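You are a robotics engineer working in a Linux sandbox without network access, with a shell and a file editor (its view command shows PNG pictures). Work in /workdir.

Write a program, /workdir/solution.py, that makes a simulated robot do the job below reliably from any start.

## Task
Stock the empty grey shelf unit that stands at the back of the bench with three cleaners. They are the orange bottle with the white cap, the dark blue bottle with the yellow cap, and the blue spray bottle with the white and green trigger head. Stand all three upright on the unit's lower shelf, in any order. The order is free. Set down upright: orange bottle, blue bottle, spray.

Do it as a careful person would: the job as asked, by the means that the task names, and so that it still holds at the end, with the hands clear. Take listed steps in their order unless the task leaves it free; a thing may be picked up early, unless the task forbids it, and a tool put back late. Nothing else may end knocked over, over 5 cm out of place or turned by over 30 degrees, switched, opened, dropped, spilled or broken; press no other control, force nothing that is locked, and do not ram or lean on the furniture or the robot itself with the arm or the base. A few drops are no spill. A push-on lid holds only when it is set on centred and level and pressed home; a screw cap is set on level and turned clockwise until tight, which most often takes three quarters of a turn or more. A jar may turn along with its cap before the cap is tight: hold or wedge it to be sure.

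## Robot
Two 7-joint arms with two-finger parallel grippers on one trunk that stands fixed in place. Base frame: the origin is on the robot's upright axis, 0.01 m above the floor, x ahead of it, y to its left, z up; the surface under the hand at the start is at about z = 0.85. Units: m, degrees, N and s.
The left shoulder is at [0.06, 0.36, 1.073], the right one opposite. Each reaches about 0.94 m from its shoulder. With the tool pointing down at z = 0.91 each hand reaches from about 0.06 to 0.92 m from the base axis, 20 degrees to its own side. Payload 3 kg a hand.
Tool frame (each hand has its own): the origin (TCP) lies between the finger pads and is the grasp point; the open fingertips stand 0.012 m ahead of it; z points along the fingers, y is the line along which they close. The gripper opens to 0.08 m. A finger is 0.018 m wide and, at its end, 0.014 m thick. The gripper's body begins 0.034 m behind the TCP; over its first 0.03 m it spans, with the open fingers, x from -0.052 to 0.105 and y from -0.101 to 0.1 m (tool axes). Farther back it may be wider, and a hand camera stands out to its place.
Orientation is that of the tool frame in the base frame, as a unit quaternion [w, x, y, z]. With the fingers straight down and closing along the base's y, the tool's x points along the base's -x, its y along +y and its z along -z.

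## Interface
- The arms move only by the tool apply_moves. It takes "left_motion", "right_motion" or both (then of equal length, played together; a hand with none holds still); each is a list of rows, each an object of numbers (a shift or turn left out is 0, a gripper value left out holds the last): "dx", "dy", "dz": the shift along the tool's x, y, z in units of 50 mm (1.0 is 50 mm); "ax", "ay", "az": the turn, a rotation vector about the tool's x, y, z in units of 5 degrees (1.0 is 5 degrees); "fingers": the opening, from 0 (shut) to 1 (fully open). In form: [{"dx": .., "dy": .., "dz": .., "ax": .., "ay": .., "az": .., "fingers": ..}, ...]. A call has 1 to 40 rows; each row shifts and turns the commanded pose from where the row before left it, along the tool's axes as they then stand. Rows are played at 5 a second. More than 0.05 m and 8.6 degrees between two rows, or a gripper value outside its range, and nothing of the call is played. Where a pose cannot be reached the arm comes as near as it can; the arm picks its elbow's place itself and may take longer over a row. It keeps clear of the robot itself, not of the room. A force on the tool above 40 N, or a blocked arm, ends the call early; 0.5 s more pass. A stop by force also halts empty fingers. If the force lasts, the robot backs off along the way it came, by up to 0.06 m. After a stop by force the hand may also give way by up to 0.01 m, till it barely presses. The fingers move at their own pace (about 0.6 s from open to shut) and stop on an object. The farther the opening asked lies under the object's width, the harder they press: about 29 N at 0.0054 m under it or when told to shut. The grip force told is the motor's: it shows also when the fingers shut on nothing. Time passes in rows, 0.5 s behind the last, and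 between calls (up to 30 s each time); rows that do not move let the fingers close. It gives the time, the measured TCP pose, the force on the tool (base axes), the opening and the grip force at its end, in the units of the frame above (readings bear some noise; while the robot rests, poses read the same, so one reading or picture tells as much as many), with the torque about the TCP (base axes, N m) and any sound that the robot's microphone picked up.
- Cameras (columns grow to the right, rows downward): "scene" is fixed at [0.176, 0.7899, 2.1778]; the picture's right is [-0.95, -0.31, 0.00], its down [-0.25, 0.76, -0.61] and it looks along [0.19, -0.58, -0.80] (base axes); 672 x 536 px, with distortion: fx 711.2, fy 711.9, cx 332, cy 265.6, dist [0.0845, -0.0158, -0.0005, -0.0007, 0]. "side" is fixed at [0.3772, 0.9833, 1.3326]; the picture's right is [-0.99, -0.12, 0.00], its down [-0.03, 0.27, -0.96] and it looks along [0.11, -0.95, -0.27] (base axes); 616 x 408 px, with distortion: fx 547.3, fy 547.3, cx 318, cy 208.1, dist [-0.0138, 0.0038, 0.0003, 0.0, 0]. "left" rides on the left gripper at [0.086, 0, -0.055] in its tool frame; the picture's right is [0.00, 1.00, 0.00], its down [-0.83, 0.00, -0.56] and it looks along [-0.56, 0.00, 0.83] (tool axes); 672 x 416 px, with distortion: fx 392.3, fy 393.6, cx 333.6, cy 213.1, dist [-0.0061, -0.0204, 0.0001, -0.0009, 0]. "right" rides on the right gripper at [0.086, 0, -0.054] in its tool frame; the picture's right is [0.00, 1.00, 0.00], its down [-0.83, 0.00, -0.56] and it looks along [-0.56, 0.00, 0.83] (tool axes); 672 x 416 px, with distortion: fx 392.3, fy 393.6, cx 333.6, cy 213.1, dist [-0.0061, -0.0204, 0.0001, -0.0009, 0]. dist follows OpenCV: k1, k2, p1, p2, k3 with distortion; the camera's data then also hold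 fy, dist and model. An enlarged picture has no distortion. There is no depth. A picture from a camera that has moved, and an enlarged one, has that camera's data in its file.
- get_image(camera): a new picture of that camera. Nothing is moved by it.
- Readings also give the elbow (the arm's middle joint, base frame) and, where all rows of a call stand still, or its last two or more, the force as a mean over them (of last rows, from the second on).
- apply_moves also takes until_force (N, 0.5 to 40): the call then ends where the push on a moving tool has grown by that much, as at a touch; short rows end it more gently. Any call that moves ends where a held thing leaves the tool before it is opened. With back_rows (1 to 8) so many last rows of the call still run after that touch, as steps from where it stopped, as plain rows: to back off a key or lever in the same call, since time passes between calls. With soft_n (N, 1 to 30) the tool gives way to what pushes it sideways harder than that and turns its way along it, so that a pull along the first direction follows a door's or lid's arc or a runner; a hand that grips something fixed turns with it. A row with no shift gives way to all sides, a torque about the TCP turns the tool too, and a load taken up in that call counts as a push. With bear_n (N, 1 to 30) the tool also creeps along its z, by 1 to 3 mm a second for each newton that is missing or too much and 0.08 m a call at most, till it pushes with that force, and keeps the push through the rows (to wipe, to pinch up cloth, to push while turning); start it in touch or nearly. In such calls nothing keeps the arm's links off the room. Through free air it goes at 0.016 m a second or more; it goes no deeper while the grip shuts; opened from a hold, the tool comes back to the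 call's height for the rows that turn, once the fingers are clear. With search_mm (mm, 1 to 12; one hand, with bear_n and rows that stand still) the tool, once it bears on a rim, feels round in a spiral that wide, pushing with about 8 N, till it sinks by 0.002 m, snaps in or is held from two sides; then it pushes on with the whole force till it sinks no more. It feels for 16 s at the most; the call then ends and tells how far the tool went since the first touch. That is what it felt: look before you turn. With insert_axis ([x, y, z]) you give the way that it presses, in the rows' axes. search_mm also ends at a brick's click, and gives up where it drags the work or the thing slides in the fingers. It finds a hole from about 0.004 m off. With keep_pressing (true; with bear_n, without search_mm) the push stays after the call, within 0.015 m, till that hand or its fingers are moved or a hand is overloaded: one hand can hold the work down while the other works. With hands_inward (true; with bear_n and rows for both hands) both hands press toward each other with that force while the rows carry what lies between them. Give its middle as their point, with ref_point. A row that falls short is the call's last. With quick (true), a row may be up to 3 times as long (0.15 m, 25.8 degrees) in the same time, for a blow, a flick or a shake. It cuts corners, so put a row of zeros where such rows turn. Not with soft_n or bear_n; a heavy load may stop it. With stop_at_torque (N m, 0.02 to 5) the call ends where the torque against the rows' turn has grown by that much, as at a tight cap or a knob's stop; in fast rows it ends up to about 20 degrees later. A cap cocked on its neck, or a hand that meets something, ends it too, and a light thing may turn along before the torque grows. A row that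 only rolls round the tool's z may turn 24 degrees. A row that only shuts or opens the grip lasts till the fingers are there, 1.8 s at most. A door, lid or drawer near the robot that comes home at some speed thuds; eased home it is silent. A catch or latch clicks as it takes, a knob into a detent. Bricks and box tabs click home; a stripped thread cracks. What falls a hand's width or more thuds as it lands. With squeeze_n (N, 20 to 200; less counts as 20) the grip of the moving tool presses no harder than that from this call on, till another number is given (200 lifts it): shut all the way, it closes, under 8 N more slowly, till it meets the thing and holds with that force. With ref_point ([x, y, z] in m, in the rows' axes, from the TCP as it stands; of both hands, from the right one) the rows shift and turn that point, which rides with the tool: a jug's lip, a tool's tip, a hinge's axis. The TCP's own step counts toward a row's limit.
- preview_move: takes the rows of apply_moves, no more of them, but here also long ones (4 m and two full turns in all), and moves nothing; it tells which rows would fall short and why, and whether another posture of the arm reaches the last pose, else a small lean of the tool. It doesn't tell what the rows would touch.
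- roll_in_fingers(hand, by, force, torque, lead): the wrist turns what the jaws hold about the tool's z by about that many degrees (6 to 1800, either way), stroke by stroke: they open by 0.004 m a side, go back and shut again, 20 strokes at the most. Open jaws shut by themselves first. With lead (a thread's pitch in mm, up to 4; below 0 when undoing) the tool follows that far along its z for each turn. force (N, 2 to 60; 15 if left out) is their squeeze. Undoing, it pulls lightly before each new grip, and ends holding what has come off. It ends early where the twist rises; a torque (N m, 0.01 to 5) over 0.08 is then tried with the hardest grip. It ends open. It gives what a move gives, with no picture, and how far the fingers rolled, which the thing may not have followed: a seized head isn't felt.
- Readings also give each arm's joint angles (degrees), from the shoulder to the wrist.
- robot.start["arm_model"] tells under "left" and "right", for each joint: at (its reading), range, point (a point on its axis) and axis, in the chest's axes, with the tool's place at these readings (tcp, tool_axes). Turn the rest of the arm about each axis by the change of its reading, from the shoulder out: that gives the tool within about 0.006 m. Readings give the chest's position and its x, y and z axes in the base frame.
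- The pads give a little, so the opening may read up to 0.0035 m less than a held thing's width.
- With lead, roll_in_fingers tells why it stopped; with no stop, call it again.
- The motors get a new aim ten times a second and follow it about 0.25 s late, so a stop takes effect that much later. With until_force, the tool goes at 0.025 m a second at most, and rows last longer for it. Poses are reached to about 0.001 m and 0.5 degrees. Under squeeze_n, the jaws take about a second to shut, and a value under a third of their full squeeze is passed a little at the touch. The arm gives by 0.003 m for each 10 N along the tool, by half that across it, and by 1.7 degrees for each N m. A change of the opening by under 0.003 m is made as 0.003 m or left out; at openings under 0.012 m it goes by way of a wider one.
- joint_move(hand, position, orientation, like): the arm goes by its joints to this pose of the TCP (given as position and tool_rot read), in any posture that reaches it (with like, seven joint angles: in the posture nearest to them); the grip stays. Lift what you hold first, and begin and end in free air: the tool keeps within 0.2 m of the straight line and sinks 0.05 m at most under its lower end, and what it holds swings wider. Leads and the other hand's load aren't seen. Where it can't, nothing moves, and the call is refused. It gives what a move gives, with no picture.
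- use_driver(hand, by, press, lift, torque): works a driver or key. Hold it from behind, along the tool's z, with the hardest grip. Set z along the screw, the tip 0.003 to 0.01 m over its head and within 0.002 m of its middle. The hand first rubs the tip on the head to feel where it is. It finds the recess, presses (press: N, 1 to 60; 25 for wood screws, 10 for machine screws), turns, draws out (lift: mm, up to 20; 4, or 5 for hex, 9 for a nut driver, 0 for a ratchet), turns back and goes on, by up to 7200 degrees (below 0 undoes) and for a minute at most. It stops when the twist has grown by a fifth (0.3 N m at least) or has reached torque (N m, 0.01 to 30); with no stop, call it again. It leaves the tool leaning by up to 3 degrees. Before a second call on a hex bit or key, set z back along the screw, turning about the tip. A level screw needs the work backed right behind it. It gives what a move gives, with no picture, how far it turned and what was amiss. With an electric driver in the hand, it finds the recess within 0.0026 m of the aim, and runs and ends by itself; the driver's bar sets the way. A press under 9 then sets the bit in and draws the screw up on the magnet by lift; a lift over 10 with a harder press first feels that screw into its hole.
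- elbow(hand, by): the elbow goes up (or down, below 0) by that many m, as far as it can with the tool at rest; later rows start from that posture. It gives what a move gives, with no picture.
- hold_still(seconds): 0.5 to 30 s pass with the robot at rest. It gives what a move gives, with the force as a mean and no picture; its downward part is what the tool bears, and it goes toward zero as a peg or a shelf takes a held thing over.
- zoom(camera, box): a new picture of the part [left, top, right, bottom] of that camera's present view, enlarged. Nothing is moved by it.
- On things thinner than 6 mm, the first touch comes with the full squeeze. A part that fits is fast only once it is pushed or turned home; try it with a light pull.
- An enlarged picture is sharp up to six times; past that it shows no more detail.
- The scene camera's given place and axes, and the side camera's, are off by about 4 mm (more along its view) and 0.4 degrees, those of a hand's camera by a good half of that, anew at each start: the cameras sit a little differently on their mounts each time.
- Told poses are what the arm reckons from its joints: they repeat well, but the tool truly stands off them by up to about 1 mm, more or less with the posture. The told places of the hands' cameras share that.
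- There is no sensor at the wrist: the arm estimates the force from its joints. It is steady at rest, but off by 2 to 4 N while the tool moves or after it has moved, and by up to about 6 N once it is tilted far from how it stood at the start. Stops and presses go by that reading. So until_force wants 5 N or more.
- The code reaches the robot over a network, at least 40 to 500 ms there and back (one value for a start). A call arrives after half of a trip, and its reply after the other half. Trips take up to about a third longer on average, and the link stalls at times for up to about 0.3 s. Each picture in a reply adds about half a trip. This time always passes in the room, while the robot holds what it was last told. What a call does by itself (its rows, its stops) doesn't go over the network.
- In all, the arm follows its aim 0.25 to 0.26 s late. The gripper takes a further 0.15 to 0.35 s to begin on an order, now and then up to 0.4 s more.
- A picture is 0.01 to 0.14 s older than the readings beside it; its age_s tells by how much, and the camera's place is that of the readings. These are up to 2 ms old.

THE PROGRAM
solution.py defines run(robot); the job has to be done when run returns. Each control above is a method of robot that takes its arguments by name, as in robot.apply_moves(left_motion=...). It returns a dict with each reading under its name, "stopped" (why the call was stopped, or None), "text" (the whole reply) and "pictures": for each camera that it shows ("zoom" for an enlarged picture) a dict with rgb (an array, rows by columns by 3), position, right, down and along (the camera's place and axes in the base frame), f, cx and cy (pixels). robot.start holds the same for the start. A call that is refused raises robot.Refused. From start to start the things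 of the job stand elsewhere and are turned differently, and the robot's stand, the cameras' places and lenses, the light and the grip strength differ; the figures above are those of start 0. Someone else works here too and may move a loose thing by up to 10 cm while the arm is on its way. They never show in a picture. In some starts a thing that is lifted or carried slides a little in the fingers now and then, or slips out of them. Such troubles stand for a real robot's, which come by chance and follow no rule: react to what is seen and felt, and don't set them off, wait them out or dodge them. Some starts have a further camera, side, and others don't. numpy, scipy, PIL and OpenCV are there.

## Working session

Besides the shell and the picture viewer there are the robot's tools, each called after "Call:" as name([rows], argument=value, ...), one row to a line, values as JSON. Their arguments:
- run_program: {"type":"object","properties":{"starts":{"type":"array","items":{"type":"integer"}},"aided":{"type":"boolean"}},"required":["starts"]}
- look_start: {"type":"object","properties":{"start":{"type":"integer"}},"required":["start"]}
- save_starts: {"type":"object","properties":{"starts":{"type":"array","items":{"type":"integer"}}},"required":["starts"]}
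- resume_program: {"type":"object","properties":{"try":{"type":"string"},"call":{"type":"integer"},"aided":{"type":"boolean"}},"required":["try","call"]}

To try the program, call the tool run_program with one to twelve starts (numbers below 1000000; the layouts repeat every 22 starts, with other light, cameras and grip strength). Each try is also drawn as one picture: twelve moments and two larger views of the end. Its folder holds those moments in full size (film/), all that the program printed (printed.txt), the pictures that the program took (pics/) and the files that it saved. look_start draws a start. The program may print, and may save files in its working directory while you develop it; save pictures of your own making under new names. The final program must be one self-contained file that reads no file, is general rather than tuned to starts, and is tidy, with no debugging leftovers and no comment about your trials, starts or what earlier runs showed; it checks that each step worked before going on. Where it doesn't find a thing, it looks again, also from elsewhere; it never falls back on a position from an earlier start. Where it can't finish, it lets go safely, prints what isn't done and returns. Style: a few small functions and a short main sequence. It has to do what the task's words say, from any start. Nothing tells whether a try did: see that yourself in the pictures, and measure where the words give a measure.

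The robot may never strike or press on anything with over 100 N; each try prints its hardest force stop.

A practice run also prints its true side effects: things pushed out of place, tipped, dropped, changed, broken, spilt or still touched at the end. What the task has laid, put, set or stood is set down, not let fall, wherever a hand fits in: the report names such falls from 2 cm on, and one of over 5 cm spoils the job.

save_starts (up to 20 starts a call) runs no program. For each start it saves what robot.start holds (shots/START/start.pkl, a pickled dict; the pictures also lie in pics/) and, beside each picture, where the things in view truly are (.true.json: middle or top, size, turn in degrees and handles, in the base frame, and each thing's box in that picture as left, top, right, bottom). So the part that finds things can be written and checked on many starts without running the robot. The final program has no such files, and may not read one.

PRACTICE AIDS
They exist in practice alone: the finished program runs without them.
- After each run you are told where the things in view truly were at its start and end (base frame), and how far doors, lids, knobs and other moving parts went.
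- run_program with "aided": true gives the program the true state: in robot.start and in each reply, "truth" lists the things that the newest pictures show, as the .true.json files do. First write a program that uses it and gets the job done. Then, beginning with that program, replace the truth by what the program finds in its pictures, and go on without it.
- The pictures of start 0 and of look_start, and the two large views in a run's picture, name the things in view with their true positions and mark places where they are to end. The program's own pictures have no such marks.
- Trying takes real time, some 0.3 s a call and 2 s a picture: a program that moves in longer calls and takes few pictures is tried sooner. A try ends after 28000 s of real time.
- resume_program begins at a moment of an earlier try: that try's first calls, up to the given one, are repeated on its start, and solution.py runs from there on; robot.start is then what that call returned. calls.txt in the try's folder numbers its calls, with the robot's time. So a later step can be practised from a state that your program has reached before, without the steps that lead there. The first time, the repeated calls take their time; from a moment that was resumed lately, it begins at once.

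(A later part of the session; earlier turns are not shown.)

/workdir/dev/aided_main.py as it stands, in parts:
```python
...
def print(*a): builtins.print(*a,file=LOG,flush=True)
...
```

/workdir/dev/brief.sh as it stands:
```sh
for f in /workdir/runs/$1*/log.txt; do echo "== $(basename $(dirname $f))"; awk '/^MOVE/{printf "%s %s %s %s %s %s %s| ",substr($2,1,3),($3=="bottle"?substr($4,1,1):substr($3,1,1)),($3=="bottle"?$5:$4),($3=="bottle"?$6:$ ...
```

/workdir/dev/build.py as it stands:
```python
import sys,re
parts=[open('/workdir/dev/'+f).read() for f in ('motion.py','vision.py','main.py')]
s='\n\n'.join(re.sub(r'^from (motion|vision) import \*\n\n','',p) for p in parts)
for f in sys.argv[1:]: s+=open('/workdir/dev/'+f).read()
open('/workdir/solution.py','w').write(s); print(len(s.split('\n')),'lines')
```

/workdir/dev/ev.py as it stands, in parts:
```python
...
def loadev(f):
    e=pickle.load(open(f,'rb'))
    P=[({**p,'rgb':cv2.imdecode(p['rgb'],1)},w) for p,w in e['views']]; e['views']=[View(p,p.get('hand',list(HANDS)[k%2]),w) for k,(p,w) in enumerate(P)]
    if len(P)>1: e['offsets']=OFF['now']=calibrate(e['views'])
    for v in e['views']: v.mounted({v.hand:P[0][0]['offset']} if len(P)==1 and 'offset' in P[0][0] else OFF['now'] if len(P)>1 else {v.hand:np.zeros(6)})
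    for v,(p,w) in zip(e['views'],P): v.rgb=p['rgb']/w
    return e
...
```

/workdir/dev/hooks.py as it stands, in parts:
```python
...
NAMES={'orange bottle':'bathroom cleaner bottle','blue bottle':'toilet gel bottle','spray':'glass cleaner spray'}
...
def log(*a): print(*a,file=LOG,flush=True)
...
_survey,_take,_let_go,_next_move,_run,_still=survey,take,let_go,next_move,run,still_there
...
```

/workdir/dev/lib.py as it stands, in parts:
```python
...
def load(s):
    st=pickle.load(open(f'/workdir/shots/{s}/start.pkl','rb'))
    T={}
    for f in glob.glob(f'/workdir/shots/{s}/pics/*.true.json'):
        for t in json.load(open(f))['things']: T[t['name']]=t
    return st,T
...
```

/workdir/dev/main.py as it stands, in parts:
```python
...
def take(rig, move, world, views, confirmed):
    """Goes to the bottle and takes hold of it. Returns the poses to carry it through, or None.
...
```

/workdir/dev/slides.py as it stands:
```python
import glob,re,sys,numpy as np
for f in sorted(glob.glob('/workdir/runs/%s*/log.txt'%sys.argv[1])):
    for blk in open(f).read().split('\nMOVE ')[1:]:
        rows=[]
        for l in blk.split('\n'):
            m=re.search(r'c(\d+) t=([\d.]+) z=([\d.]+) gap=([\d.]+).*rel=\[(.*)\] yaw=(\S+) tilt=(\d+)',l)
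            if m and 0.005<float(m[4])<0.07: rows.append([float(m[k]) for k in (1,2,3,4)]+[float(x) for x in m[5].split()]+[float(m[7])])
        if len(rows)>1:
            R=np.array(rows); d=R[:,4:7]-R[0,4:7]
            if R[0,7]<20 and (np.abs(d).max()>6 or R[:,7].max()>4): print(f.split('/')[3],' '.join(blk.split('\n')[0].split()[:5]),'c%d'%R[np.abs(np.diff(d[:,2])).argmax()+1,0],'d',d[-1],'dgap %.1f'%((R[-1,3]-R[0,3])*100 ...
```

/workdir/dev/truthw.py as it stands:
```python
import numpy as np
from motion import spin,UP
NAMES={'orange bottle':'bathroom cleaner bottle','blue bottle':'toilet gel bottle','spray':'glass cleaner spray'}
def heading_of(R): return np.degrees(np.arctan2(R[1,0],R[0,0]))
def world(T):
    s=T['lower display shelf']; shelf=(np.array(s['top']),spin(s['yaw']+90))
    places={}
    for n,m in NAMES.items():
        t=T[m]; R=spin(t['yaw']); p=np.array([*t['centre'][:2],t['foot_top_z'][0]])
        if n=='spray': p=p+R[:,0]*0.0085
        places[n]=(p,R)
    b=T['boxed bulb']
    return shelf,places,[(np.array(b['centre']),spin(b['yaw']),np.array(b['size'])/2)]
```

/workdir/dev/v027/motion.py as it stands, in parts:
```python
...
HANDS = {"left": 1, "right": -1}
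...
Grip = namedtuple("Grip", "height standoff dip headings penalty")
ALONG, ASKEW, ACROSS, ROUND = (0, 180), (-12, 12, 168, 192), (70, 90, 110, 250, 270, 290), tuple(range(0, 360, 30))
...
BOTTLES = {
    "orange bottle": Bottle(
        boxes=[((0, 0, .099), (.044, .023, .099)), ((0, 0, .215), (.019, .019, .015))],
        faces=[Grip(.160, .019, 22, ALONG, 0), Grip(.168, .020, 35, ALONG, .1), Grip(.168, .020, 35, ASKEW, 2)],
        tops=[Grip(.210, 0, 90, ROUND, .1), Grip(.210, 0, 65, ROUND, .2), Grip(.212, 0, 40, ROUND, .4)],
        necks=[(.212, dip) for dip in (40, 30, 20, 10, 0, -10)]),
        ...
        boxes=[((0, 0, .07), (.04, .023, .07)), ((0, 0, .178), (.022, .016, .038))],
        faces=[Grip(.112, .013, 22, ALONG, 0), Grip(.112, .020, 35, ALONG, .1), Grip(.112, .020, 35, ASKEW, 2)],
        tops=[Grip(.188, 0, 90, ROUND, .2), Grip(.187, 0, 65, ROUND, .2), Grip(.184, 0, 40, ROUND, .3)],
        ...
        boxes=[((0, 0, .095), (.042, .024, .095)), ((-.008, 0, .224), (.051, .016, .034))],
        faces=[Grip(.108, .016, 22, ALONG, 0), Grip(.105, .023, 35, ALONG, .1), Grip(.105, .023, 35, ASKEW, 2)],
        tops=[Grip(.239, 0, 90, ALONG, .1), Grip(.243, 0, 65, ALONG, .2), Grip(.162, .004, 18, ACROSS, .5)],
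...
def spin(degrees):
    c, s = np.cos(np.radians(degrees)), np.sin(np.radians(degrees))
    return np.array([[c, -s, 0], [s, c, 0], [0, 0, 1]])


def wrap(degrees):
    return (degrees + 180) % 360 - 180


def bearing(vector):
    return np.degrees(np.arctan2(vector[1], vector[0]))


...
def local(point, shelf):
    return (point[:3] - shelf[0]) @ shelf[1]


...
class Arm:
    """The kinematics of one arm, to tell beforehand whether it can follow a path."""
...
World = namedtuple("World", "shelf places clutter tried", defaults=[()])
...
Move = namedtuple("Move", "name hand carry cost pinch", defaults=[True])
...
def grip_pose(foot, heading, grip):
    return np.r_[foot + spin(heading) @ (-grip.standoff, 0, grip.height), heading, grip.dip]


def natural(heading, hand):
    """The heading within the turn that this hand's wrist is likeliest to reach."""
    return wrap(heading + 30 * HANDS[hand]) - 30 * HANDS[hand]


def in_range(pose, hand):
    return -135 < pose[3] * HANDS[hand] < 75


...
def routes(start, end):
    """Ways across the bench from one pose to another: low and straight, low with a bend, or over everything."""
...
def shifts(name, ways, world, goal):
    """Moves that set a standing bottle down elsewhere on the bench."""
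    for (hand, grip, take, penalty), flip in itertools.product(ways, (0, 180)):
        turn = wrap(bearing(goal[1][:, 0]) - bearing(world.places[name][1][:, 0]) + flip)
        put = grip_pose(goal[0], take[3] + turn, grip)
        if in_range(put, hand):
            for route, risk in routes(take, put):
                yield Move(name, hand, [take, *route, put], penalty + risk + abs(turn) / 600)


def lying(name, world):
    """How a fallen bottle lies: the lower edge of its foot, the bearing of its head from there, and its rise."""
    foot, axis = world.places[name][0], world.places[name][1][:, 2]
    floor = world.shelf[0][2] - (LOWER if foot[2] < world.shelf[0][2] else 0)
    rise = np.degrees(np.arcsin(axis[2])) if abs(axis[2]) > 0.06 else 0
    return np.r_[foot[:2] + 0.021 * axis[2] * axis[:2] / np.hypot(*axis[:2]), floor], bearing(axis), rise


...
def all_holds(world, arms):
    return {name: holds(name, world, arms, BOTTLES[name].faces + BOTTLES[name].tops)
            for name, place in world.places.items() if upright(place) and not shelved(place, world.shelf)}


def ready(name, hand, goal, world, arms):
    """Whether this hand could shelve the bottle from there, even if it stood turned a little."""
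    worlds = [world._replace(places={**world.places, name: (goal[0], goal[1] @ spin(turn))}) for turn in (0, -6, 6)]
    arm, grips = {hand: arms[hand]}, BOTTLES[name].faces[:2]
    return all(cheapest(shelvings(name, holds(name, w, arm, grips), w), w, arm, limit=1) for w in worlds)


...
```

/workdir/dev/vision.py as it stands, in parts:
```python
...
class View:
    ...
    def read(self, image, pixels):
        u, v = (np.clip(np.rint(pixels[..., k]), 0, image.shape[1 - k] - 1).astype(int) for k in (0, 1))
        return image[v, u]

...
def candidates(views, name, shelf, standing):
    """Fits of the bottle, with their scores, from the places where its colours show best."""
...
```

```bash
cd /workdir; grep -h PROBE runs/030*/log.txt | sort; bash dev/brief.sh 030; python dev/slides.py 030; cd dev; python build.py
```

```text
PROBE blue bottle dip 22 h 111 turn -0 14:0/0/-0.0 12:0/0/-0.0 10:0/0/-0.0 9:0/0/-0.0 5:0/0/-0.0 4:0/0/-0.0 3:0/0/-0.0 0:1/0/-0.0 -2:4/0/-0.0
PROBE blue bottle dip 22 h 113 turn 180 11:0/0/-0.0 10:0/0/-0.0 8:0/0/-0.0 5:0/0/-0.0 3:0/0/-0.0 1:0/0/-0.0 -0:2/0/-0.0
PROBE blue bottle dip 35 h 111 turn 179 20:0/0/-0.0 17:0/0/-0.0 16:0/0/-0.0 14:0/0/-0.0 12:0/0/-0.0 10:0/0/-0.0 8:0/0/-0.0 6:1/1/-0.0 4:2/1/-0.0
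PROBE orange bottle dip 22 h 160 turn 2 20:0/0/-0.0 17:0/0/-0.0 15:0/0/-0.0 13:0/0/-0.0 10:0/0/-0.0 9:0/0/-0.0 8:1/0/-0.0 5:3/2/-0.0
PROBE orange bottle dip 22 h 161 turn -1 17:0/0/-0.0 15:0/0/-0.0 13:0/0/-0.0 10:0/0/-0.0 9:0/0/-0.0 7:0/0/-0.0 6:1/1/-0.0 2:4/2/-0.0
PROBE orange bottle dip 35 h 167 turn -2 23:0/0/-0.0 21:0/0/-0.0 19:0/0/-0.0 17:0/0/-0.0 15:0/0/-0.0 13:0/0/-0.0 11:0/0/-0.0 9:0/0/-0.0 7:0/0/-0.0 5:1/0/-0.0 2:3/1/-0.0
PROBE orange bottle dip 35 h 168 turn 3 17:0/0/-0.0 15:0/0/-0.0 14:0/0/-0.0 11:0/0/-0.0 10:0/0/-0.0 7:0/0/-0.0 6:0/0/-0.0 3:1/0/-0.0 2:2/1/-0.0
PROBE spray dip 22 h 108 turn -176 12:0/0/-0.0 10:0/0/-0.0 9:0/0/-0.0 5:0/0/-0.0 4:0/0/-0.0 3:1/0/-0.0 -0:3/0/-0.0
PROBE spray dip 22 h 110 turn 0 16:0/0/-0.0 14:0/0/-0.0 12:0/0/-0.0 10:0/0/-0.0 8:0/0/-0.0 6:0/0/-0.0 4:0/0/-0.0 2:3/0/-0.0
PROBE spray dip 35 h 104 turn -1 25:0/0/-0.0 24:0/0/-0.0 21:0/0/-0.0 20:0/0/-0.0 17:0/0/-0.0 15:-0/0/-0.0 14:-0/0/-0.0 12:1/1/-0.0 10:2/1/-0.0
PROBE spray dip 35 h 104 turn -2 26:0/0/-0.0 23:0/0/-0.0 21:0/0/-0.0 20:0/0/-0.0 17:0/0/-0.0 15:0/0/-0.0 13:0/0/-0.0 11:1/0/-0.0 10:2/1/-0.0
PROBE spray dip 35 h 105 turn -3 23:0/0/-0.0 21:0/0/-0.0 19:0/0/-0.0 17:0/0/-0.0 15:0/0/-0.0 13:2/1/-0.0
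== 030_start0
spr r h1>3 d22>22   2s| 
   MOVED glass cleaner spray [0.422, -0.036, 0.979] 1.0 -> [0.425, -0.036, 0.979] 1.0 0 t 41.2

SURVEY c47 ev3 n=6 ora up [-518.  134.  -70.] err[-1.  1.  2.] 2 | blu up [-614. -327.  -70.] err[-2.  0.  2.] 1 | spr FALLEN [-45.  -2.  15.] tilt 24 true 25 err[ 5.  1. -1.] | box[-1.  1.]

== 030_start111
spr r h10>58 d65>65   8s| spr r h60>32 d35>35   1s| 
   STOP call 49 stopped in row 7 (right hand): the held thing left the tool; the
   c49 t=89.1 z=0.991 gap=0.0371 g=0 Fz=0.6 rel=[37.  1.  1.] yaw=-0 tilt=11
spr r h62>32 d35>35   1s| blu r h66>40 d65>65   2s| blu r h41>32 d22>22   1s| ora r h-3>40 d90>90   2s| ora r h42>12 d35>35   1s| 
   MOVED bathroom cleaner bottle [0.723, -0.189, 0.97] 40.0 -> [0.721, -0.191, 0.969] 40.0 0 t 370.3

== 030_start3
spr l h-32>48 d65>65   7s| spr r h51>50 d35>35   2s| ora l h-101>-54 d22>22   3s| 
   MOVED bathroom cleaner bottle [0.405, 0.083, 0.982] -102.0 -> [0.405, 0.08, 0.983] -102.0 2 t 158.3

   MOVED bathroom cleaner bottle [0.405, 0.08, 0.983] -102.0 -> [0.405, 0.084, 0.982] -102.0 0 t 160.9
ora l h-58>-8 d35>35   1s| blu r h-28>48 d90>90   2s| blu r h49>20 d35>35   1s| 
== 030_start5
spr l h-37>54 d65>65   6s| spr r h51>38 d22>22   2s| blu r h-20>-2 d22>22   2s| ora l h-73>-48 d90>90   1s| ora l h-50>-20 d22>22   1s| 
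   MOVED bathroom cleaner bottle [0.738, 0.166, 0.982] -48.0 -> [0.737, 0.169, 0.981] -48.0 0 t 276.5

030_start0 spray right h1>3 d22>22 z0.960 c28 d [ 18.  -1. -15.] dgap -4.8 tilt 51.0
030_start111 spray right h10>58 d65>65 z1.098 c16 d [ -1.  -1. -22.] dgap -0.3 tilt 1.0
030_start111 spray right h60>32 d35>35 z0.960 c49 d [  9.   0. -24.] dgap -6.5 tilt 11.0
894 lines
```

```bash
cd /workdir; cut -c1-140 runs/030_start0/log.txt | sed -n 2,20p; echo; cut -c1-140 runs/030_start111/log.txt | sed -n 2,52p | grep -v "gap=0.079\|gap=0.080"
```

```text
MOVE spray right h1>3 d22>22 z0.960 cost 0.33 to [-10.   0.   0.] 2s
   homed
   c14 t=31.6 z=0.960 gap=0.0801 g=0 Fz=1.1 rel=[18. -0. 19.] yaw=0 tilt=0
   MOVED glass cleaner spray [0.422, -0.036, 0.979] 1.0 -> [0.425, -0.036, 0.979] 1.0 0 t 41.2
PROBE spray dip 22 h 110 turn 0 16:0/0/-0.0 14:0/0/-0.0 12:0/0/-0.0 10:0/0/-0.0 8:0/0/-0.0 6:0/0/-0.0 4:0/0/-0.0 2:3/0/-0.0
   c24 t=45.9 z=0.960 gap=0.0444 g=28 Fz=2.4 rel=[20.  1. 19.] yaw=-1 tilt=0
   c25 t=47.9 z=0.989 gap=0.0444 g=29 Fz=-4.6 rel=[19.  1. 20.] yaw=-1 tilt=1
   c26 t=51.5 z=0.990 gap=0.0444 g=29 Fz=-2.0 rel=[19. -0. 20.] yaw=-1 tilt=1
   c27 t=55.1 z=0.989 gap=0.0444 g=28 Fz=-3.6 rel=[19.  0. 20.] yaw=-1 tilt=0
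   c28 t=58.7 z=0.989 gap=0.0438 g=26 Fz=-4.0 rel=[33.  0.  2.] yaw=0 tilt=48
   c29 t=62.3 z=0.990 gap=0.0420 g=28 Fz=-3.6 rel=[36.  1. -3.] yaw=0 tilt=51
   c30 t=65.5 z=1.054 gap=0.0420 g=28 Fz=-3.4 rel=[36.  1. -3.] yaw=0 tilt=51
   c31 t=69.1 z=1.053 gap=0.0420 g=28 Fz=-1.7 rel=[36.  0. -3.] yaw=-0 tilt=51
   c32 t=72.8 z=1.053 gap=0.0399 g=23 Fz=-3.7 rel=[37.  1.  4.] yaw=-0 tilt=24
   c33 t=74.1 z=1.052 gap=0.0399 g=28 Fz=-2.8 rel=[38.  1.  4.] yaw=-0 tilt=25 touch
   c34 t=75.4 z=1.052 gap=0.0396 g=28 Fz=-2.0 rel=[38. -0.  4.] yaw=-0 tilt=25 touch
   c35 t=77.0 z=1.052 gap=0.0798 g=0 Fz=1.1 rel=[38. -0.  4.] yaw=-0 tilt=25
   c36 t=78.8 z=1.052 gap=0.0798 g=0 Fz=1.9 rel=[107.   0.   4.] yaw=-0 tilt=25
   c37 t=84.5 z=1.451 gap=0.0798 g=0 Fz=-1.4 rel=[ 681.  132. -395.] yaw=-17 tilt=25

MOVE spray right h10>58 d65>65 z1.098 cost 0.28 to [-200.   55.  -70.] 8s
   homed
   c15 t=31.1 z=1.099 gap=0.0241 g=43 Fz=2.1 rel=[   2.    1. -114.] yaw=1 tilt=0
   c16 t=33.3 z=1.128 gap=0.0238 g=42 Fz=-3.6 rel=[   0.   -1. -136.] yaw=1 tilt=1
   c17 t=36.5 z=1.128 gap=0.0238 g=43 Fz=-2.8 rel=[   0.   -1. -136.] yaw=-0 tilt=1
   c18 t=39.6 z=1.128 gap=0.0238 g=42 Fz=-2.8 rel=[   0.   -1. -136.] yaw=0 tilt=1
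   c19 t=41.0 z=1.122 gap=0.0238 g=43 Fz=-2.5 rel=[   1.   -1. -136.] yaw=0 tilt=1 touch
   c20 t=42.1 z=1.122 gap=0.0238 g=43 Fz=-2.1 rel=[   1.   -0. -136.] yaw=0 tilt=1 touch
SURVEY c33 ev3 n=6 ora up [-540.  162.  -70.] err[-1. -2. -1.] 1 | blu up [-536.   67.  -70.] err[-1. -2. -1.] -2 | spr up [-201.   51.  -70
MOVE spray right h60>32 d35>35 z0.960 cost 0.35 to [-10. 125.   0.] 1s
   homed
PROBE spray dip 35 h 104 turn -1 25:0/0/-0.0 24:0/0/-0.0 21:0/0/-0.0 20:0/0/-0.0 17:0/0/-0.0 15:-0/0/-0.0 14:-0/0/-0.0 12:1/1/-0.0 10:2/1/-0
   c48 t=86.9 z=0.960 gap=0.0436 g=42 Fz=1.1 rel=[28.  1. 25.] yaw=-2 tilt=1
   STOP call 49 stopped in row 7 (right hand): the held thing left the tool; the commanded pose is now the
   c49 t=89.1 z=0.991 gap=0.0371 g=0 Fz=0.6 rel=[37.  1.  1.] yaw=-0 tilt=11
SURVEY c62 ev5 n=6 ora up [-541.  162.  -70.] err[-2. -2. -1.] 1 | blu up [-536.   67.  -70.] err[-2. -2. -1.] -0 | spr up [-210.   38.  -70
MOVE spray right h62>32 d35>35 z0.960 cost 0.37 to [-10. 125.   0.] 1s
   homed
PROBE spray dip 35 h 104 turn -2 26:0/0/-0.0 23:0/0/-0.0 21:0/0/-0.0 20:0/0/-0.0 17:0/0/-0.0 15:0/0/-0.0 13:0/0/-0.0 11:1/0/-0.0 10:2/1/-0.0
   c77 t=134.2 z=0.960 gap=0.0436 g=42 Fz=-0.5 rel=[27.  0. 25.] yaw=-3 tilt=0
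   c78 t=136.2 z=0.990 gap=0.0436 g=43 Fz=-7.2 rel=[27.  0. 25.] yaw=-4 tilt=0
   c79 t=138.7 z=0.990 gap=0.0436 g=43 Fz=-4.4 rel=[27.  1. 27.] yaw=-4 tilt=1
   c80 t=141.2 z=0.990 gap=0.0436 g=43 Fz=-6.8 rel=[27.  0. 26.] yaw=-4 tilt=1
   c81 t=145.1 z=1.055 gap=0.0436 g=42 Fz=-5.3 rel=[27. -0. 26.] yaw=-3 tilt=0
   c82 t=148.2 z=1.053 gap=0.0436 g=43 Fz=-4.5 rel=[26. -0. 26.] yaw=-4 tilt=1
   c83 t=151.6 z=1.055 gap=0.0436 g=43 Fz=-2.7 rel=[27. -0. 26.] yaw=-3 tilt=0
   c84 t=153.8 z=1.029 gap=0.0436 g=43 Fz=-3.5 rel=[27. -1. 26.] yaw=-3 tilt=0 touch
SURVEY c97 ev7 n=6 ora up [-539.  163.  -70.] err[-1. -1. -1.] 1 | blu up [-535.   68.  -70.] err[-1. -1. -1.] -1 | spr SHELF [-10. 125.   0
MOVE blue bottle right h66>40 d65>65 z1.042 cost 0.24 to [-200.   -0.  -70.] 2s
   homed
   c102 t=189.0 z=1.043 gap=0.0288 g=43 Fz=-1.1 rel=[  2.   0. -93.] yaw=1 tilt=0
   c103 t=190.7 z=1.072 gap=0.0288 g=43 Fz=-4.2 rel=[  2.   0. -92.] yaw=1 tilt=0
   c104 t=194.4 z=1.072 gap=0.0288 g=43 Fz=-3.0 rel=[  2.   0. -92.] yaw=1 tilt=0
   c105 t=198.2 z=1.072 gap=0.0288 g=43 Fz=-4.6 rel=[  2.   0. -92.] yaw=1 tilt=0
   c106 t=202.0 z=1.072 gap=0.0288 g=43 Fz=-5.3 rel=[  2.  -0. -92.] yaw=1 tilt=0
   c107 t=205.7 z=1.072 gap=0.0288 g=43 Fz=-4.7 rel=[  3.   1. -92.] yaw=1 tilt=0
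   c108 t=208.0 z=1.043 gap=0.0288 g=43 Fz=-4.4 rel=[  2.  -0. -92.] yaw=1 tilt=0 touch
```

```bash
cd /workdir; cat > dev/slides2.py <<'E'
import glob,re,sys,numpy as np,collections
N=collections.Counter(); B=collections.defaultdict(list)
for f in sorted(glob.glob('/workdir/runs/*/log.txt')):
    if not int(sys.argv[1])<=int(f.split('/')[3][:3])<=int(sys.argv[2]): continue
    for blk in open(f).read().split('\nMOVE ')[1:]:
        rows=[]; head=blk.split('\n')[0]
        for l in blk.split('\n'):
            m=re.search(r'c(\d+) t=([\d.]+) z=([\d.]+) gap=([\d.]+).*rel=\[(.*)\] yaw=(\S+) tilt=(\d+)',l)
            if m and 0.005<float(m[4])<0.07: rows.append([float(m[k]) for k in (1,2,3,4)]+[float(x) for x in m[5].split()]+[float(m[7]),float(m[6])])
        if len(rows)>1 and rows[0][7]<20:
            R=np.array(rows); d=R[:,4:7]-R[0,4:7]; dip=re.search(r' d(\d+)',head)[1]
            key=(head[:3],dip,int(round(abs(R[0,8])/90))*90 if head[0]=='s' else 0); N[key]+=1
            if (np.abs(d).max()>5 or R[:,7].max()>4): B[key].append('%s:dz%d/t%d'%(f.split('/')[3].replace('_start','.'),d[-1,2],R[:,7].max()))
for k in sorted(N): print(k,N[k],' '.join(B[k]))
E
python dev/slides2.py 0 99
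```

```text
('blu', '22', 0) 16 024.17:dz-10/t7 024.18:dz-5/t1
('blu', '35', 0) 25 013.6:dz-4/t7 014.17:dz-4/t5 016.17:dz-3/t5
('blu', '40', 0) 5 
('blu', '65', 0) 7 
('blu', '90', 0) 13 
('ora', '22', 0) 25 024.17:dz-4/t5
('ora', '35', 0) 14 014.10:dz-1/t5 018.17:dz-2/t6
('ora', '65', 0) 17 018.11:dz-39/t35 024.17:dz-27/t1
('ora', '90', 0) 11 018.14:dz-27/t1
('spr', '22', 0) 9 012.0:dz-2/t5 013.8:dz-6/t3 028.111:dz-19/t1 028.111:dz-51/t82 030.0:dz-15/t51
('spr', '22', 180) 7 
('spr', '35', 0) 19 018.17:dz-137/t92 028.111:dz-15/t17 028.111:dz-14/t6 028.111:dz-15/t6 028.111:dz-14/t3 030.111:dz-24/t11
('spr', '35', 180) 9 
('spr', '65', 0) 11 030.111:dz-22/t1
('spr', '65', 180) 8 
('spr', '90', 0) 5 018.14:dz-29/t1
('spr', '90', 180) 17 023.17:dz-19/t0
```

```bash
cd /workdir/dev; cat > tflip.py <<'E'
from ev import *
S=[]
fs=[f for f in sorted(glob.glob('../runs/0[123]*/ev0[13]_survey.pkl'))]
for f in fs[int(sys.argv[1])::2]:
    e=loadev(f); sh=e['world'][0]; n='spray'; t=e['truth'][NAMES[n]]
    if t['tilt']>3 or t['foot_top_z'][0]>.9: continue
    F=list(candidates(e['views'],n,sh,True))
    good=[q for q,p in F if abs(wrap(bearing(p[1][:,0])-t['yaw']))<30]; bad=[q for q,p in F if abs(wrap(bearing(p[1][:,0])-t['yaw']))>=30]
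    S.append((max(good+[0]),max(bad+[0])))
    if S[-1][1]>.85*S[-1][0]: print(f,S[-1])
S=np.array(S); print(len(S),np.percentile(S[:,0]/S[:,1],[0,10,50,100]).round(2))
E
export OMP_NUM_THREADS=1; python tflip.py 0 > o1.txt 2>&1 & python tflip.py 1 > o2.txt 2>&1; wait; cat o1.txt o2.txt; cat tplan.py tpert.py
```

```text
../runs/012_start4/ev01_survey.pkl (np.float64(0.46114539489861556), np.float64(0.4035211850420075))
../runs/013_start1/ev01_survey.pkl (np.float64(0.43531204515590943), np.float64(0.37779205091812135))
../runs/013_start2/ev01_survey.pkl (np.float64(0.42019962351029266), np.float64(0.3731291295031702))
../runs/013_start3/ev01_survey.pkl (np.float64(0.4417643853733805), np.float64(0.3870289900901474))
../runs/013_start5/ev01_survey.pkl (np.float64(0.4264109818107577), np.float64(0.3810469140472608))
../runs/013_start6/ev01_survey.pkl (np.float64(0.33402109989033396), np.float64(0.30196247130391324))
../runs/013_start7/ev01_survey.pkl (np.float64(0.37702822511888623), np.float64(0.32786111335778717))
../runs/013_start8/ev01_survey.pkl (np.float64(0.40999057945910894), np.float64(0.3674173893617617))
../runs/013_start9/ev01_survey.pkl (np.float64(0.450940871143433), np.float64(0.38551256103099246))
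../runs/014_start10/ev01_survey.pkl (np.float64(0.44469582038160294), np.float64(0.39009303556708536))
../runs/014_start11/ev01_survey.pkl (np.float64(0.4191781437861687), np.float64(0.3622569169816041))
../runs/014_start14/ev03_survey.pkl (np.float64(0.4478316466907795), np.float64(0.3854327684877297))
../runs/014_start15/ev03_survey.pkl (np.float64(0.28250685901045397), np.float64(0.2430425174809782))
../runs/014_start17/ev01_survey.pkl (np.float64(0.42267145721375393), np.float64(0.3684635344515428))
../runs/014_start18/ev01_survey.pkl (np.float64(0.38572448714621504), np.float64(0.33449787731716313))
../runs/014_start19/ev03_survey.pkl (np.float64(0.39917089958200097), np.float64(0.35563824252854326))
../runs/014_start21/ev01_survey.pkl (np.float64(0.3657664512916966), np.float64(0.31573171916959547))
../runs/016_start1/ev01_survey.pkl (np.float64(0.43790049234676476), np.float64(0.37823597361313005))
../runs/016_start17/ev01_survey.pkl (np.float64(0.4176012753663296), np.float64(0.3633541369784644))
../runs/016_start7/ev01_survey.pkl (np.float64(0.37739314685902187), np.float64(0.32834351029356984))
../runs/016_start9/ev01_survey.pkl (np.float64(0.46007723974952264), np.float64(0.3930763546524057))
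../runs/017_start1/ev01_survey.pkl (np.float64(0.43790049234676476), np.float64(0.37823597361313005))
../runs/017_start17/ev01_survey.pkl (np.float64(0.4196647849672915), np.float64(0.3671457263083014))
../runs/017_start6/ev01_survey.pkl (np.float64(0.3490422254473027), np.float64(0.31168399731177077))
../runs/017_start7/ev01_survey.pkl (np.float64(0.3785981296156259), np.float64(0.3310477635101491))
../runs/018_start11/ev01_survey.pkl (np.float64(0.42203509452274013), np.float64(0.361059044972582))
../runs/018_start13/ev01_survey.pkl (np.float64(0.3325951142193325), np.float64(0.29692481875474624))
../runs/018_start14/ev01_survey.pkl (np.float64(0.35074474267164885), np.float64(0.30170726503046635))
../runs/018_start16/ev01_survey.pkl (np.float64(0.32200122650004925), np.float64(0.2800826386110087))
../runs/018_start17/ev01_survey.pkl (np.float64(0.4222997509911523), np.float64(0.3679188191203304))
../runs/023_start11/ev01_survey.pkl (np.float64(0.41991208971985355), np.float64(0.3626866470822483))
../runs/023_start18/ev01_survey.pkl (np.float64(0.37770960327683223), np.float64(0.3273308229145115))
../runs/024_start11/ev01_survey.pkl (np.float64(0.4213418539354856), np.float64(0.36273855634007707))
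../runs/024_start17/ev01_survey.pkl (np.float64(0.4194544332125821), np.float64(0.36754804970248556))
../runs/024_start18/ev01_survey.pkl (np.float64(0.37832367871136363), np.float64(0.3284139135188655))
../runs/024_start19/ev01_survey.pkl (np.float64(0.34230124424848196), np.float64(0.29850559600819454))
../runs/025_start1/ev01_survey.pkl (np.float64(0.43529299883770733), np.float64(0.376000381538561))
../runs/025_start19/ev01_survey.pkl (np.float64(0.3426542378936377), np.float64(0.2990749219247308))
../runs/025_start6/ev01_survey.pkl (np.float64(0.3490226360617505), np.float64(0.31121651289033714))
../runs/025_start7/ev01_survey.pkl (np.float64(0.37711079319914764), np.float64(0.327605075798309))
../runs/026_start14/ev01_survey.pkl (np.float64(0.34998973054636384), np.float64(0.3018582211285686))
../runs/028_start111/ev03_survey.pkl (np.float64(0.4374946576638658), np.float64(0.3829233750218813))
../runs/030_start111/ev03_survey.pkl (np.float64(0.4357435920558509), np.float64(0.3740783657100074))
../runs/030_start3/ev03_survey.pkl (np.float64(0.44728952333214606), np.float64(0.39278922765795804))
../runs/030_start5/ev03_survey.pkl (np.float64(0.4299773843466226), np.float64(0.38276048331884027))
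46 [1.11 1.12 1.15 1.19]
../runs/013_start1/ev03_survey.pkl (np.float64(0.46416854460825463), np.float64(0.3984832907481713))
../runs/013_start2/ev03_survey.pkl (np.float64(0.4260176405275945), np.float64(0.3773179272473108))
../runs/013_start3/ev03_survey.pkl (np.float64(0.4430239184218554), np.float64(0.38816033610089296))
../runs/013_start5/ev03_survey.pkl (np.float64(0.4290147202910199), np.float64(0.380633989997395))
../runs/013_start6/ev03_survey.pkl (np.float64(0.34566225219033536), np.float64(0.30906128191292526))
../runs/013_start7/ev03_survey.pkl (np.float64(0.3676613334164572), np.float64(0.3309555141840717))
../runs/013_start8/ev03_survey.pkl (np.float64(0.42258179925293443), np.float64(0.3759560150642993))
../runs/013_start9/ev03_survey.pkl (np.float64(0.47134441822780404), np.float64(0.40623798349613854))
../runs/014_start10/ev03_survey.pkl (np.float64(0.44509589891538015), np.float64(0.39258551021922194))
../runs/014_start12/ev01_survey.pkl (np.float64(0.3539987810660395), np.float64(0.31149434776039486))
../runs/014_start14/ev01_survey.pkl (np.float64(0.34425900511596264), np.float64(0.2981836705049646))
../runs/014_start15/ev01_survey.pkl (np.float64(0.27621833282174635), np.float64(0.2396250258271704))
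../runs/014_start17/ev03_survey.pkl (np.float64(0.42290949927377325), np.float64(0.3683722429667809))
../runs/014_start19/ev01_survey.pkl (np.float64(0.33990746105803976), np.float64(0.295971949070023))
../runs/014_start20/ev01_survey.pkl (np.float64(0.33561702197385374), np.float64(0.29826786599611477))
../runs/014_start21/ev03_survey.pkl (np.float64(0.4266075458649221), np.float64(0.37409051526352843))
../runs/016_start1/ev03_survey.pkl (np.float64(0.46202118634009287), np.float64(0.39751289065418777))
../runs/016_start17/ev03_survey.pkl (np.float64(0.45520666300411367), np.float64(0.3938442139094182))
../runs/016_start7/ev03_survey.pkl (np.float64(0.37537086062874103), np.float64(0.341125177132182))
../runs/016_start9/ev03_survey.pkl (np.float64(0.4737467576751636), np.float64(0.40722654628595434))
../runs/017_start6/ev03_survey.pkl (np.float64(0.3459955116441645), np.float64(0.3088840325970992))
../runs/018_start11/ev03_survey.pkl (np.float64(0.4176953961884851), np.float64(0.3605799204590459))
../runs/018_start13/ev03_survey.pkl (np.float64(0.3308002411319446), np.float64(0.29643629583819986))
../runs/018_start14/ev03_survey.pkl (np.float64(0.354025644340447), np.float64(0.30571003355891885))
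../runs/018_start16/ev03_survey.pkl (np.float64(0.3214591919329836), np.float64(0.2782820163384799))
../runs/018_start17/ev03_survey.pkl (np.float64(0.45937768077788593), np.float64(0.3970136842832318))
../runs/023_start17/ev01_survey.pkl (np.float64(0.42365830304969865), np.float64(0.3677625270688153))
../runs/023_start19/ev01_survey.pkl (np.float64(0.3429173636582496), np.float64(0.2984225331481638))
../runs/024_start11/ev03_survey.pkl (np.float64(0.41525533669102405), np.float64(0.35941045550039596))
../runs/024_start17/ev03_survey.pkl (np.float64(0.4563982131325629), np.float64(0.39554488217836253))
../runs/024_start19/ev03_survey.pkl (np.float64(0.39107672677980804), np.float64(0.3495070789811102))
../runs/025_start6/ev03_survey.pkl (np.float64(0.34603600488519937), np.float64(0.30942111321025667))
../runs/028_start111/ev01_survey.pkl (np.float64(0.40063534562753095), np.float64(0.3461525580674067))
../runs/030_start111/ev01_survey.pkl (np.float64(0.4019726641504562), np.float64(0.34516040321213054))
../runs/030_start3/ev01_survey.pkl (np.float64(0.4381394693547004), np.float64(0.38767337435274285))
../runs/030_start5/ev01_survey.pkl (np.float64(0.4320874695510966), np.float64(0.38525199189504694))
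38 [1.1  1.12 1.15 1.18]
import sys,time
from lib import load
from motion import *
from truthw import world
def solve(W,arms):
    out=[]; t0=time.time(); ok=False
    while len(out)<14:
        if all(shelved(p,W.shelf) for p in W.places.values()): ok=True; break
        m=next_move(W,arms)
        if not m: out.append('FAIL'); break
        up=upright(W.places[m.name]); W=after(m if m.pinch else m._replace(carry=m.carry[:2]),W); c=m.carry; p=W.places[m.name]
        out.append(f"{m.name[:3]}/{m.hand[0]}/{'S%.2f'%local(p[0],W.shelf)[1] if shelved(p,W.shelf) else 'sh' if up else 'UP' if upright(p) else 'DRAG' if m.pinch else 'RAKE'} h{c[0][3]:.0f}>{c[-1][3]:.0f} d{c[0][4]:.0f}{'' if up else '>%.0f'%c[-1][4]}{' HIGH' if m.cost>5 else ' ASKEW' if m.cost>2 else ''}")
    return ok,len(out),f'{time.time()-t0:.0f}s '+' | '.join(out)
if __name__=='__main__':
  for s in map(int,sys.argv[1:]):
    st,T=load(s); print(s,*solve(World(*world(T)),{h:Arm(st,h) for h in HANDS})[1:],flush=True)
import sys
from tplan import *
def perturbed(seed):
    rng=np.random.default_rng(seed); st,T=load(seed%22); W=World(*world(T))
    while True:
        n=list(W.places)[rng.integers(3)]; p=W.places[n]
        q=(p[0]+spin(rng.uniform(0,360))@(rng.uniform(.05,.1),0,0), p[1]@spin(rng.uniform(-25,25)))
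        x,y,_=local(q[0],W.shelf)
        others=[b for o,a in W.places.items() if o!=n for b in boxes_at(a,BOTTLES[o].boxes)]+W.clutter+boxes_at(W.shelf,[(np.mean(s,1),np.ptp(s,axis=1)/2) for s in ROOM[1:]])
        if x>-0.61 and y<0.29 and gaps(placed(bottle_balls(n),q[0][None],q[1][None]),others).min()>0.02: break
    return st,W._replace(places={**W.places,n:q}),n
if __name__=='__main__':
  for seed in range(*map(int,sys.argv[1:])):
    st,W,n=perturbed(seed); ok,k,t=solve(W,{h:Arm(st,h) for h in HANDS})
    print(seed,'OK' if ok else 'BAD',k,n,local(W.places[n][0],W.shelf)[:2].round(2),round(bearing(W.places[n][1][:,0])),t if not ok or 'HIGH' in t or 'ASK' in t else t.split()[0],flush=True)
```

```bash
cd /workdir/dev; python - <<'E'
s=open('motion.py').read()
s=s.replace("faces=[Grip(.160, .019, 22, ALONG, 0), Grip(.168, .020, 35, ALONG, .1), Grip(.168, .020, 35, ASKEW, 2)]","faces=[Grip(.160, .014, 22, ALONG, 0), Grip(.166, .012, 35, ALONG, .1), Grip(.166, .016, 35, ASKEW, 2)]")
s=s.replace("faces=[Grip(.112, .013, 22, ALONG, 0), Grip(.112, .020, 35, ALONG, .1), Grip(.112, .020, 35, ASKEW, 2)]","faces=[Grip(.112, .008, 22, ALONG, 0), Grip(.114, .013, 35, ALONG, .1), Grip(.114, .016, 35, ASKEW, 2)]")
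s=s.replace("faces=[Grip(.108, .016, 22, ALONG, 0), Grip(.105, .023, 35, ALONG, .1), Grip(.105, .023, 35, ASKEW, 2)]","faces=[Grip(.135, .007, 22, [180], 0), Grip(.128, .012, 35, [180], .1), Grip(.128, .014, 35, ASKEW[2:], 2),\n               Grip(.112, .009, 22, [0], 3)]")
open('motion.py','w').write(s)
E
export OMP_NUM_THREADS=1; python tplan.py $(seq 0 2 21) > o1.txt 2>&1 & python tplan.py $(seq 1 2 21) > o2.txt 2>&1; wait; cat o1.txt o2.txt | sort -n
```

```text
0 5 10s ora/l/sh h33>-61 d90 | ora/l/S0.00 h-61>-35 d22 | blu/r/sh h122>59 d40 | blu/l/S0.13 h-61>-25 d22 | spr/l/S-0.12 h1>-5 d22 ASKEW
1 6 24s blu/r/sh h127>-2 d65 | blu/l/S0.13 h-62>-26 d35 | spr/r/sh h10>0 d65 | ora/r/S0.00 h-4>2 d22 | spr/l/sh h0>-82 d65 | spr/r/S-0.12 h86>22 d35 ASKEW
2 5 5s ora/r/S0.00 h102>31 d22 | blu/r/sh h125>69 d65 | blu/r/S-0.12 h39>21 d35 | spr/l/sh h-25>-82 d90 | spr/l/S0.13 h-82>-7 d35
3 6 8s ora/l/sh h-102>-54 d22 | ora/l/S-0.00 h-54>-38 d22 | blu/l/sh h-29>-54 d65 | blu/l/S0.12 h-54>-18 d35 | spr/l/sh h-30>-82 d65 | spr/r/S-0.13 h98>30 d22
4 1 134s FAIL
5 5 20s ora/l/sh h-103>-23 d65 | spr/l/S-0.00 h-40>-30 d22 | ora/l/sh h-23>-78 d65 | ora/l/S0.13 h-48>-20 d22 | blu/r/S-0.12 h-20>-2 d22
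6 6 10s ora/l/sh h-84>-57 d22 | ora/l/S0.00 h-57>-31 d22 | blu/l/sh h-123>-39 d35 | blu/l/S0.12 h-39>-21 d35 | spr/r/sh h-22>98 d90 | spr/r/S-0.13 h98>27 d22
7 5 10s spr/r/S-0.00 h93>33 d35 | ora/l/sh h-92>-43 d65 | ora/r/S0.13 h-43>3 d22 | blu/r/sh h11>59 d90 | blu/r/S-0.13 h59>23 d35
8 5 8s ora/l/sh h-6>-41 d65 | ora/l/S-0.00 h-41>-33 d22 | blu/l/S0.12 h-76>-23 d35 | spr/r/sh h5>98 d90 | spr/r/S-0.13 h98>25 d22 ASKEW
9 5 22s spr/l/sh h-33>-82 d90 | spr/r/S-0.00 h98>36 d22 | ora/r/S-0.13 h76>16 d35 | blu/l/sh h-84>-70 d40 | blu/l/S0.12 h-40>-22 d35
10 3 92s ora/l/sh h-54>-23 d90 | ora/r/S-0.12 h7>4 d35 | FAIL
11 6 35s ora/l/sh h52>-23 d65 | spr/l/S-0.13 h-77>-44 d22 ASKEW | ora/l/sh h7>-42 d65 | ora/l/S-0.00 h-42>-24 d22 | blu/l/sh h-24>-42 d40 | blu/l/S0.12 h-42>-14 d22
12 4 10s spr/r/S-0.00 h97>36 d22 | blu/r/S-0.13 h96>16 d35 | ora/l/sh h-52>24 d90 | ora/l/S0.12 h24>-2 d22
13 5 6s ora/l/sh h19>-56 d65 | ora/l/S-0.00 h-56>-30 d22 | blu/r/sh h-7>-26 d65 | blu/l/S0.12 h-56>-20 d35 | spr/r/S-0.13 h44>28 d35 ASKEW
14 5 15s ora/l/sh h-128>-27 d65 | ora/l/S-0.12 h-57>-41 d22 | blu/l/sh h-134>-27 d40 | blu/l/S0.00 h-57>-41 d22 | FAIL
15 5 7s ora/l/S0.00 h35>-2 d22 | blu/r/sh h-73>-40 d22 | blu/l/S0.12 h-40>-22 d35 | spr/l/sh h-112>-82 d22 | spr/r/S-0.13 h98>26 d22 ASKEW
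16 5 8s ora/l/S0.00 h36>1 d22 | blu/l/sh h-123>-55 d22 | blu/l/S0.13 h-55>-19 d35 | spr/l/sh h-114>-82 d22 | spr/r/S-0.13 h98>29 d22 ASKEW
17 5 9s ora/l/sh h-60>25 d90 | ora/r/S-0.00 h55>39 d22 | blu/r/S-0.12 h-61>-1 d35 | spr/l/sh h-48>-82 d35 | spr/l/S0.12 h-82>-19 d22
18 5 68s spr/l/S-0.00 h-120>-37 d35 | ora/l/sh h-44>-45 d90 | ora/l/S0.12 h-45>-27 d22 | blu/l/sh h47>5 d90 | blu/l/S-0.12 h5>-7 d22
19 6 12s ora/l/sh h30>-56 d65 | ora/l/S-0.00 h-56>-40 d22 | blu/r/sh h34>-26 d65 | blu/l/S0.12 h-56>-20 d35 | spr/r/sh h5>98 d90 | spr/r/S-0.13 h98>28 d22
20 6 20s ora/r/sh h121>7 d90 | spr/l/S0.00 h-11>3 d35 | ora/r/sh h37>-5 d65 | ora/l/S0.13 h-35>-7 d35 | blu/r/sh h-44>67 d90 | blu/r/S-0.12 h67>21 d35
21 6 8s blu/l/sh h-25>-83 d65 | blu/l/S-0.12 h-53>-27 d22 | ora/l/sh h-37>-53 d90 | ora/l/S0.00 h-53>-37 d22 | spr/l/sh h-36>-82 d90 | spr/l/S0.13 h-82>-7 d35
```

```bash
cd /workdir/dev; python - <<'E'
s=open('motion.py').read()
old=s[s.index('    for (hand, grip, take, penalty), flip in'):s.index('def lying(')]
new='''    for (hand, grip, take, penalty), side in itertools.product(ways, BOTTLES[name].faces[0].headings):
        turn = bearing(goal[1][:, 0]) - bearing(world.places[name][1][:, 0]) - side
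        put = grip_pose(goal[0], natural(take[3] + turn, hand), grip)
        if in_range(put, hand):
            for route, risk in routes(take, put):
                yield Move(name, hand, [take, *route, put], penalty + risk + abs(put[3] - take[3]) / 600)


'''
s=s.replace(old,new)
s=s.replace('"""Moves that set a standing bottle down elsewhere on the bench."""','"""Moves that set a standing bottle down elsewhere on the bench, to be gripped along the goal\'s x."""')
s=s.replace("(goal[0], goal[1] @ spin(turn))}) for turn in (0, -6, 6)]","(goal[0], goal[1] @ spin(t))}) for t in (180, 174, 186)]")
open('motion.py','w').write(s)
E
export OMP_NUM_THREADS=1; python tplan.py $(seq 0 2 21) > o1.txt 2>&1 & python tplan.py $(seq 1 2 21) > o2.txt 2>&1; wait; cat o1.txt o2.txt | sort -n | python -c "
import sys,re
for l in sys.stdin:
    a=l.strip().split(' ',3); print(*a[:3],' | '.join(m for m in a[3].split(' | ') if 'spr' in m or re.search('FAIL|ASK|HIGH',m)))"
```

```text
0 5 12s spr/l/sh h1>-121 d90 | spr/r/S-0.00 h59>43 d22
1 3 242s FAIL
2 5 10s spr/l/sh h-25>-45 d65 | spr/l/S0.13 h-45>-27 d22
3 6 24s spr/r/sh h-30>126 d90 | spr/l/S0.12 h-54>-18 d35
4 1 129s FAIL
5 5 11s spr/l/sh h-40>54 d65 | spr/r/S0.00 h54>38 d22
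6 6 11s spr/r/sh h-22>-39 d65 | spr/l/S0.12 h-39>-21 d35
7 5 9s spr/r/S-0.00 h93>33 d35
8 6 10s spr/r/sh h5>121 d90 | spr/l/S0.00 h-59>-33 d35
9 5 8s spr/l/sh h-33>-118 d90 | spr/r/S0.00 h62>36 d22
10 7 47s spr/r/sh h79>-42 d65 | spr/l/S0.00 h-42>-34 d22
11 6 53s spr/l/S-0.13 h-77>-44 d22 ASKEW
12 4 10s spr/r/S-0.00 h97>36 d22
13 6 11s spr/r/sh h32>46 d65 | spr/r/S0.00 h46>38 d22
14 6 20s spr/r/sh h-51>123 d90 | spr/l/S-0.13 h-57>-41 d22
15 5 9s spr/l/sh h-112>-40 d22 | spr/l/S0.12 h-40>-22 d35
16 5 7s spr/l/sh h-114>-37 d22 | spr/l/S0.12 h-37>-9 d35
17 5 8s spr/l/sh h-48>55 d90 | spr/r/S0.00 h55>39 d22
18 5 65s spr/l/S-0.00 h-120>-37 d35
19 5 11s spr/r/sh h5>-56 d90 | spr/l/S-0.00 h-56>-40 d22
20 6 11s spr/l/sh h-11>49 d65 | spr/r/S-0.00 h49>41 d35
21 6 8s spr/l/sh h-36>-35 d90 | spr/l/S-0.12 h-35>-27 d22
```

```bash
cd /workdir/dev; cat > t12.py <<'E'
from tplan import *
for s in (1,4,10,18):
    st,T=load(s); W=World(*world(T)); arms={h:Arm(st,h) for h in HANDS}
    print(s,W.shelf[0].round(2),round(bearing(W.shelf[1][:,0])),'box',local(W.clutter[0][0],W.shelf).round(2))
    for n,w in all_holds(W,arms).items():
        print('  ',n,local(W.places[n][0],W.shelf)[:2].round(3),round(bearing(W.places[n][1][:,0])),len(w),[(h[0],int(t[3]),int(t[4])) for h,g,t,p in w][:12])
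E
OMP_NUM_THREADS=1 python t12.py; cd v027; cp ../tplan.py ../lib.py ../truthw.py .; OMP_NUM_THREADS=1 python tplan.py 1 4 10 18
```

```text
1 [ 0.92 -0.07  0.93] -2 box [-0.2  -0.25 -0.01]
   orange bottle [-0.539  0.163] -4 25 [('l', 26, 90), ('l', 56, 90), ('l', -124, 90), ('l', -94, 90), ('l', -64, 90), ('l', -34, 90), ('l', 26, 65), ('l', 56, 65), ('l', -124, 65), ('l', -94, 65), ('l', -64, 65), ('l', -34, 65)]
   blue bottle [-0.535  0.068] 67 18 [('l', 67, 90), ('l', -53, 90), ('l', 67, 65), ('l', 37, 65), ('l', 37, 40), ('r', 79, 35), ('r', 67, 90), ('r', 97, 90), ('r', 127, 90), ('r', -53, 90), ('r', 67, 65), ('r', 97, 65)]
   spray [-0.163 -0.019] 10 3 [('l', -80, 18), ('l', -60, 18), ('r', 10, 65)]
4 [0.89 0.05 0.92] 2 box [-0.2  -0.25 -0.01]
   orange bottle [-0.478  0.153] 54 35 [('l', 54, 22), ('l', -126, 22), ('l', 54, 35), ('l', -126, 35), ('l', 42, 35), ('l', 66, 35), ('l', -114, 35), ('l', 54, 90), ('l', -126, 90), ('l', -96, 90), ('l', -66, 90), ('l', -36, 90)]
   blue bottle [-0.371 -0.309] 107 26 [('l', -73, 22), ('l', -73, 35), ('l', -85, 35), ('l', -103, 65), ('l', -73, 65), ('l', -103, 40), ('l', -73, 40), ('l', -43, 40), ('r', 107, 90), ('r', -73, 90), ('r', -43, 90), ('r', -13, 90)]
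   spray [-0.151 -0.048] -96 0 []
10 [0.89 0.08 0.93] 0 box [-0.2  -0.24 -0.01]
   orange bottle [-0.55   0.104] -24 22 [('l', -24, 90), ('l', 6, 90), ('l', 36, 90), ('l', 66, 90), ('l', -114, 90), ('l', -84, 90), ('l', -54, 90), ('l', 36, 65), ('l', 66, 65), ('l', -114, 65), ('l', -84, 65), ('l', 36, 40)]
   blue bottle [-0.405  0.033] -144 30 [('l', -114, 90), ('l', -84, 90), ('l', -54, 90), ('l', -24, 90), ('l', 6, 90), ('l', 36, 90), ('l', 66, 90), ('l', -114, 65), ('l', -84, 65), ('l', -54, 65), ('l', 6, 65), ('l', 36, 65)]
   spray [-0.192  0.039] -101 5 [('r', 79, 22), ('r', 79, 35), ('r', 67, 35), ('r', 91, 35), ('r', 79, 65)]
18 [0.89 0.01 0.93] -3 box [-0.2  -0.24 -0.01]
   orange bottle [-0.472  0.176] -44 25 [('l', -44, 90), ('l', -14, 90), ('l', 16, 90), ('l', 46, 90), ('l', -134, 90), ('l', -104, 90), ('l', -74, 90), ('l', -44, 65), ('l', -14, 65), ('l', 16, 65), ('l', 46, 65), ('l', -134, 65)]
   blue bottle [-0.402 -0.165] -133 33 [('l', -133, 90), ('l', -103, 90), ('l', -73, 90), ('l', -43, 90), ('l', -13, 90), ('l', 17, 90), ('l', 47, 90), ('l', -133, 65), ('l', -103, 65), ('l', -73, 65), ('l', -43, 65), ('l', -13, 65)]
   spray [-0.314  0.092] 60 8 [('l', -120, 22), ('l', -120, 35), ('l', -108, 35), ('l', 60, 90), ('l', -120, 90), ('l', 60, 65), ('l', -120, 65), ('r', 60, 65)]
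1 6 10s spr/r/sh h10>58 d65 | spr/r/S0.13 h58>32 d35 | blu/r/sh h67>40 d65 | blu/r/S0.00 h40>32 d22 | ora/r/sh h-4>40 d90 | ora/r/S-0.12 h40>2 d35
4 4 15s spr/l/S-0.00 h-84>-32 d35 ASKEW | blu/l/S0.12 h-73>-22 d35 | ora/r/sh h54>44 d65 | ora/r/S-0.13 h44>26 d35
10 5 23s ora/l/sh h-54>-23 d90 | ora/r/S-0.12 h7>4 d35 | spr/l/S0.00 h-101>-44 d35 | blu/l/sh h36>-42 d90 | blu/l/S0.13 h-42>-14 d35
18 5 50s spr/l/S0.00 h-120>-37 d35 | ora/l/sh h-44>-45 d90 | ora/l/S0.13 h-45>-27 d22 | blu/l/sh h47>0 d90 | blu/l/S-0.12 h12>-7 d35 ASKEW
```

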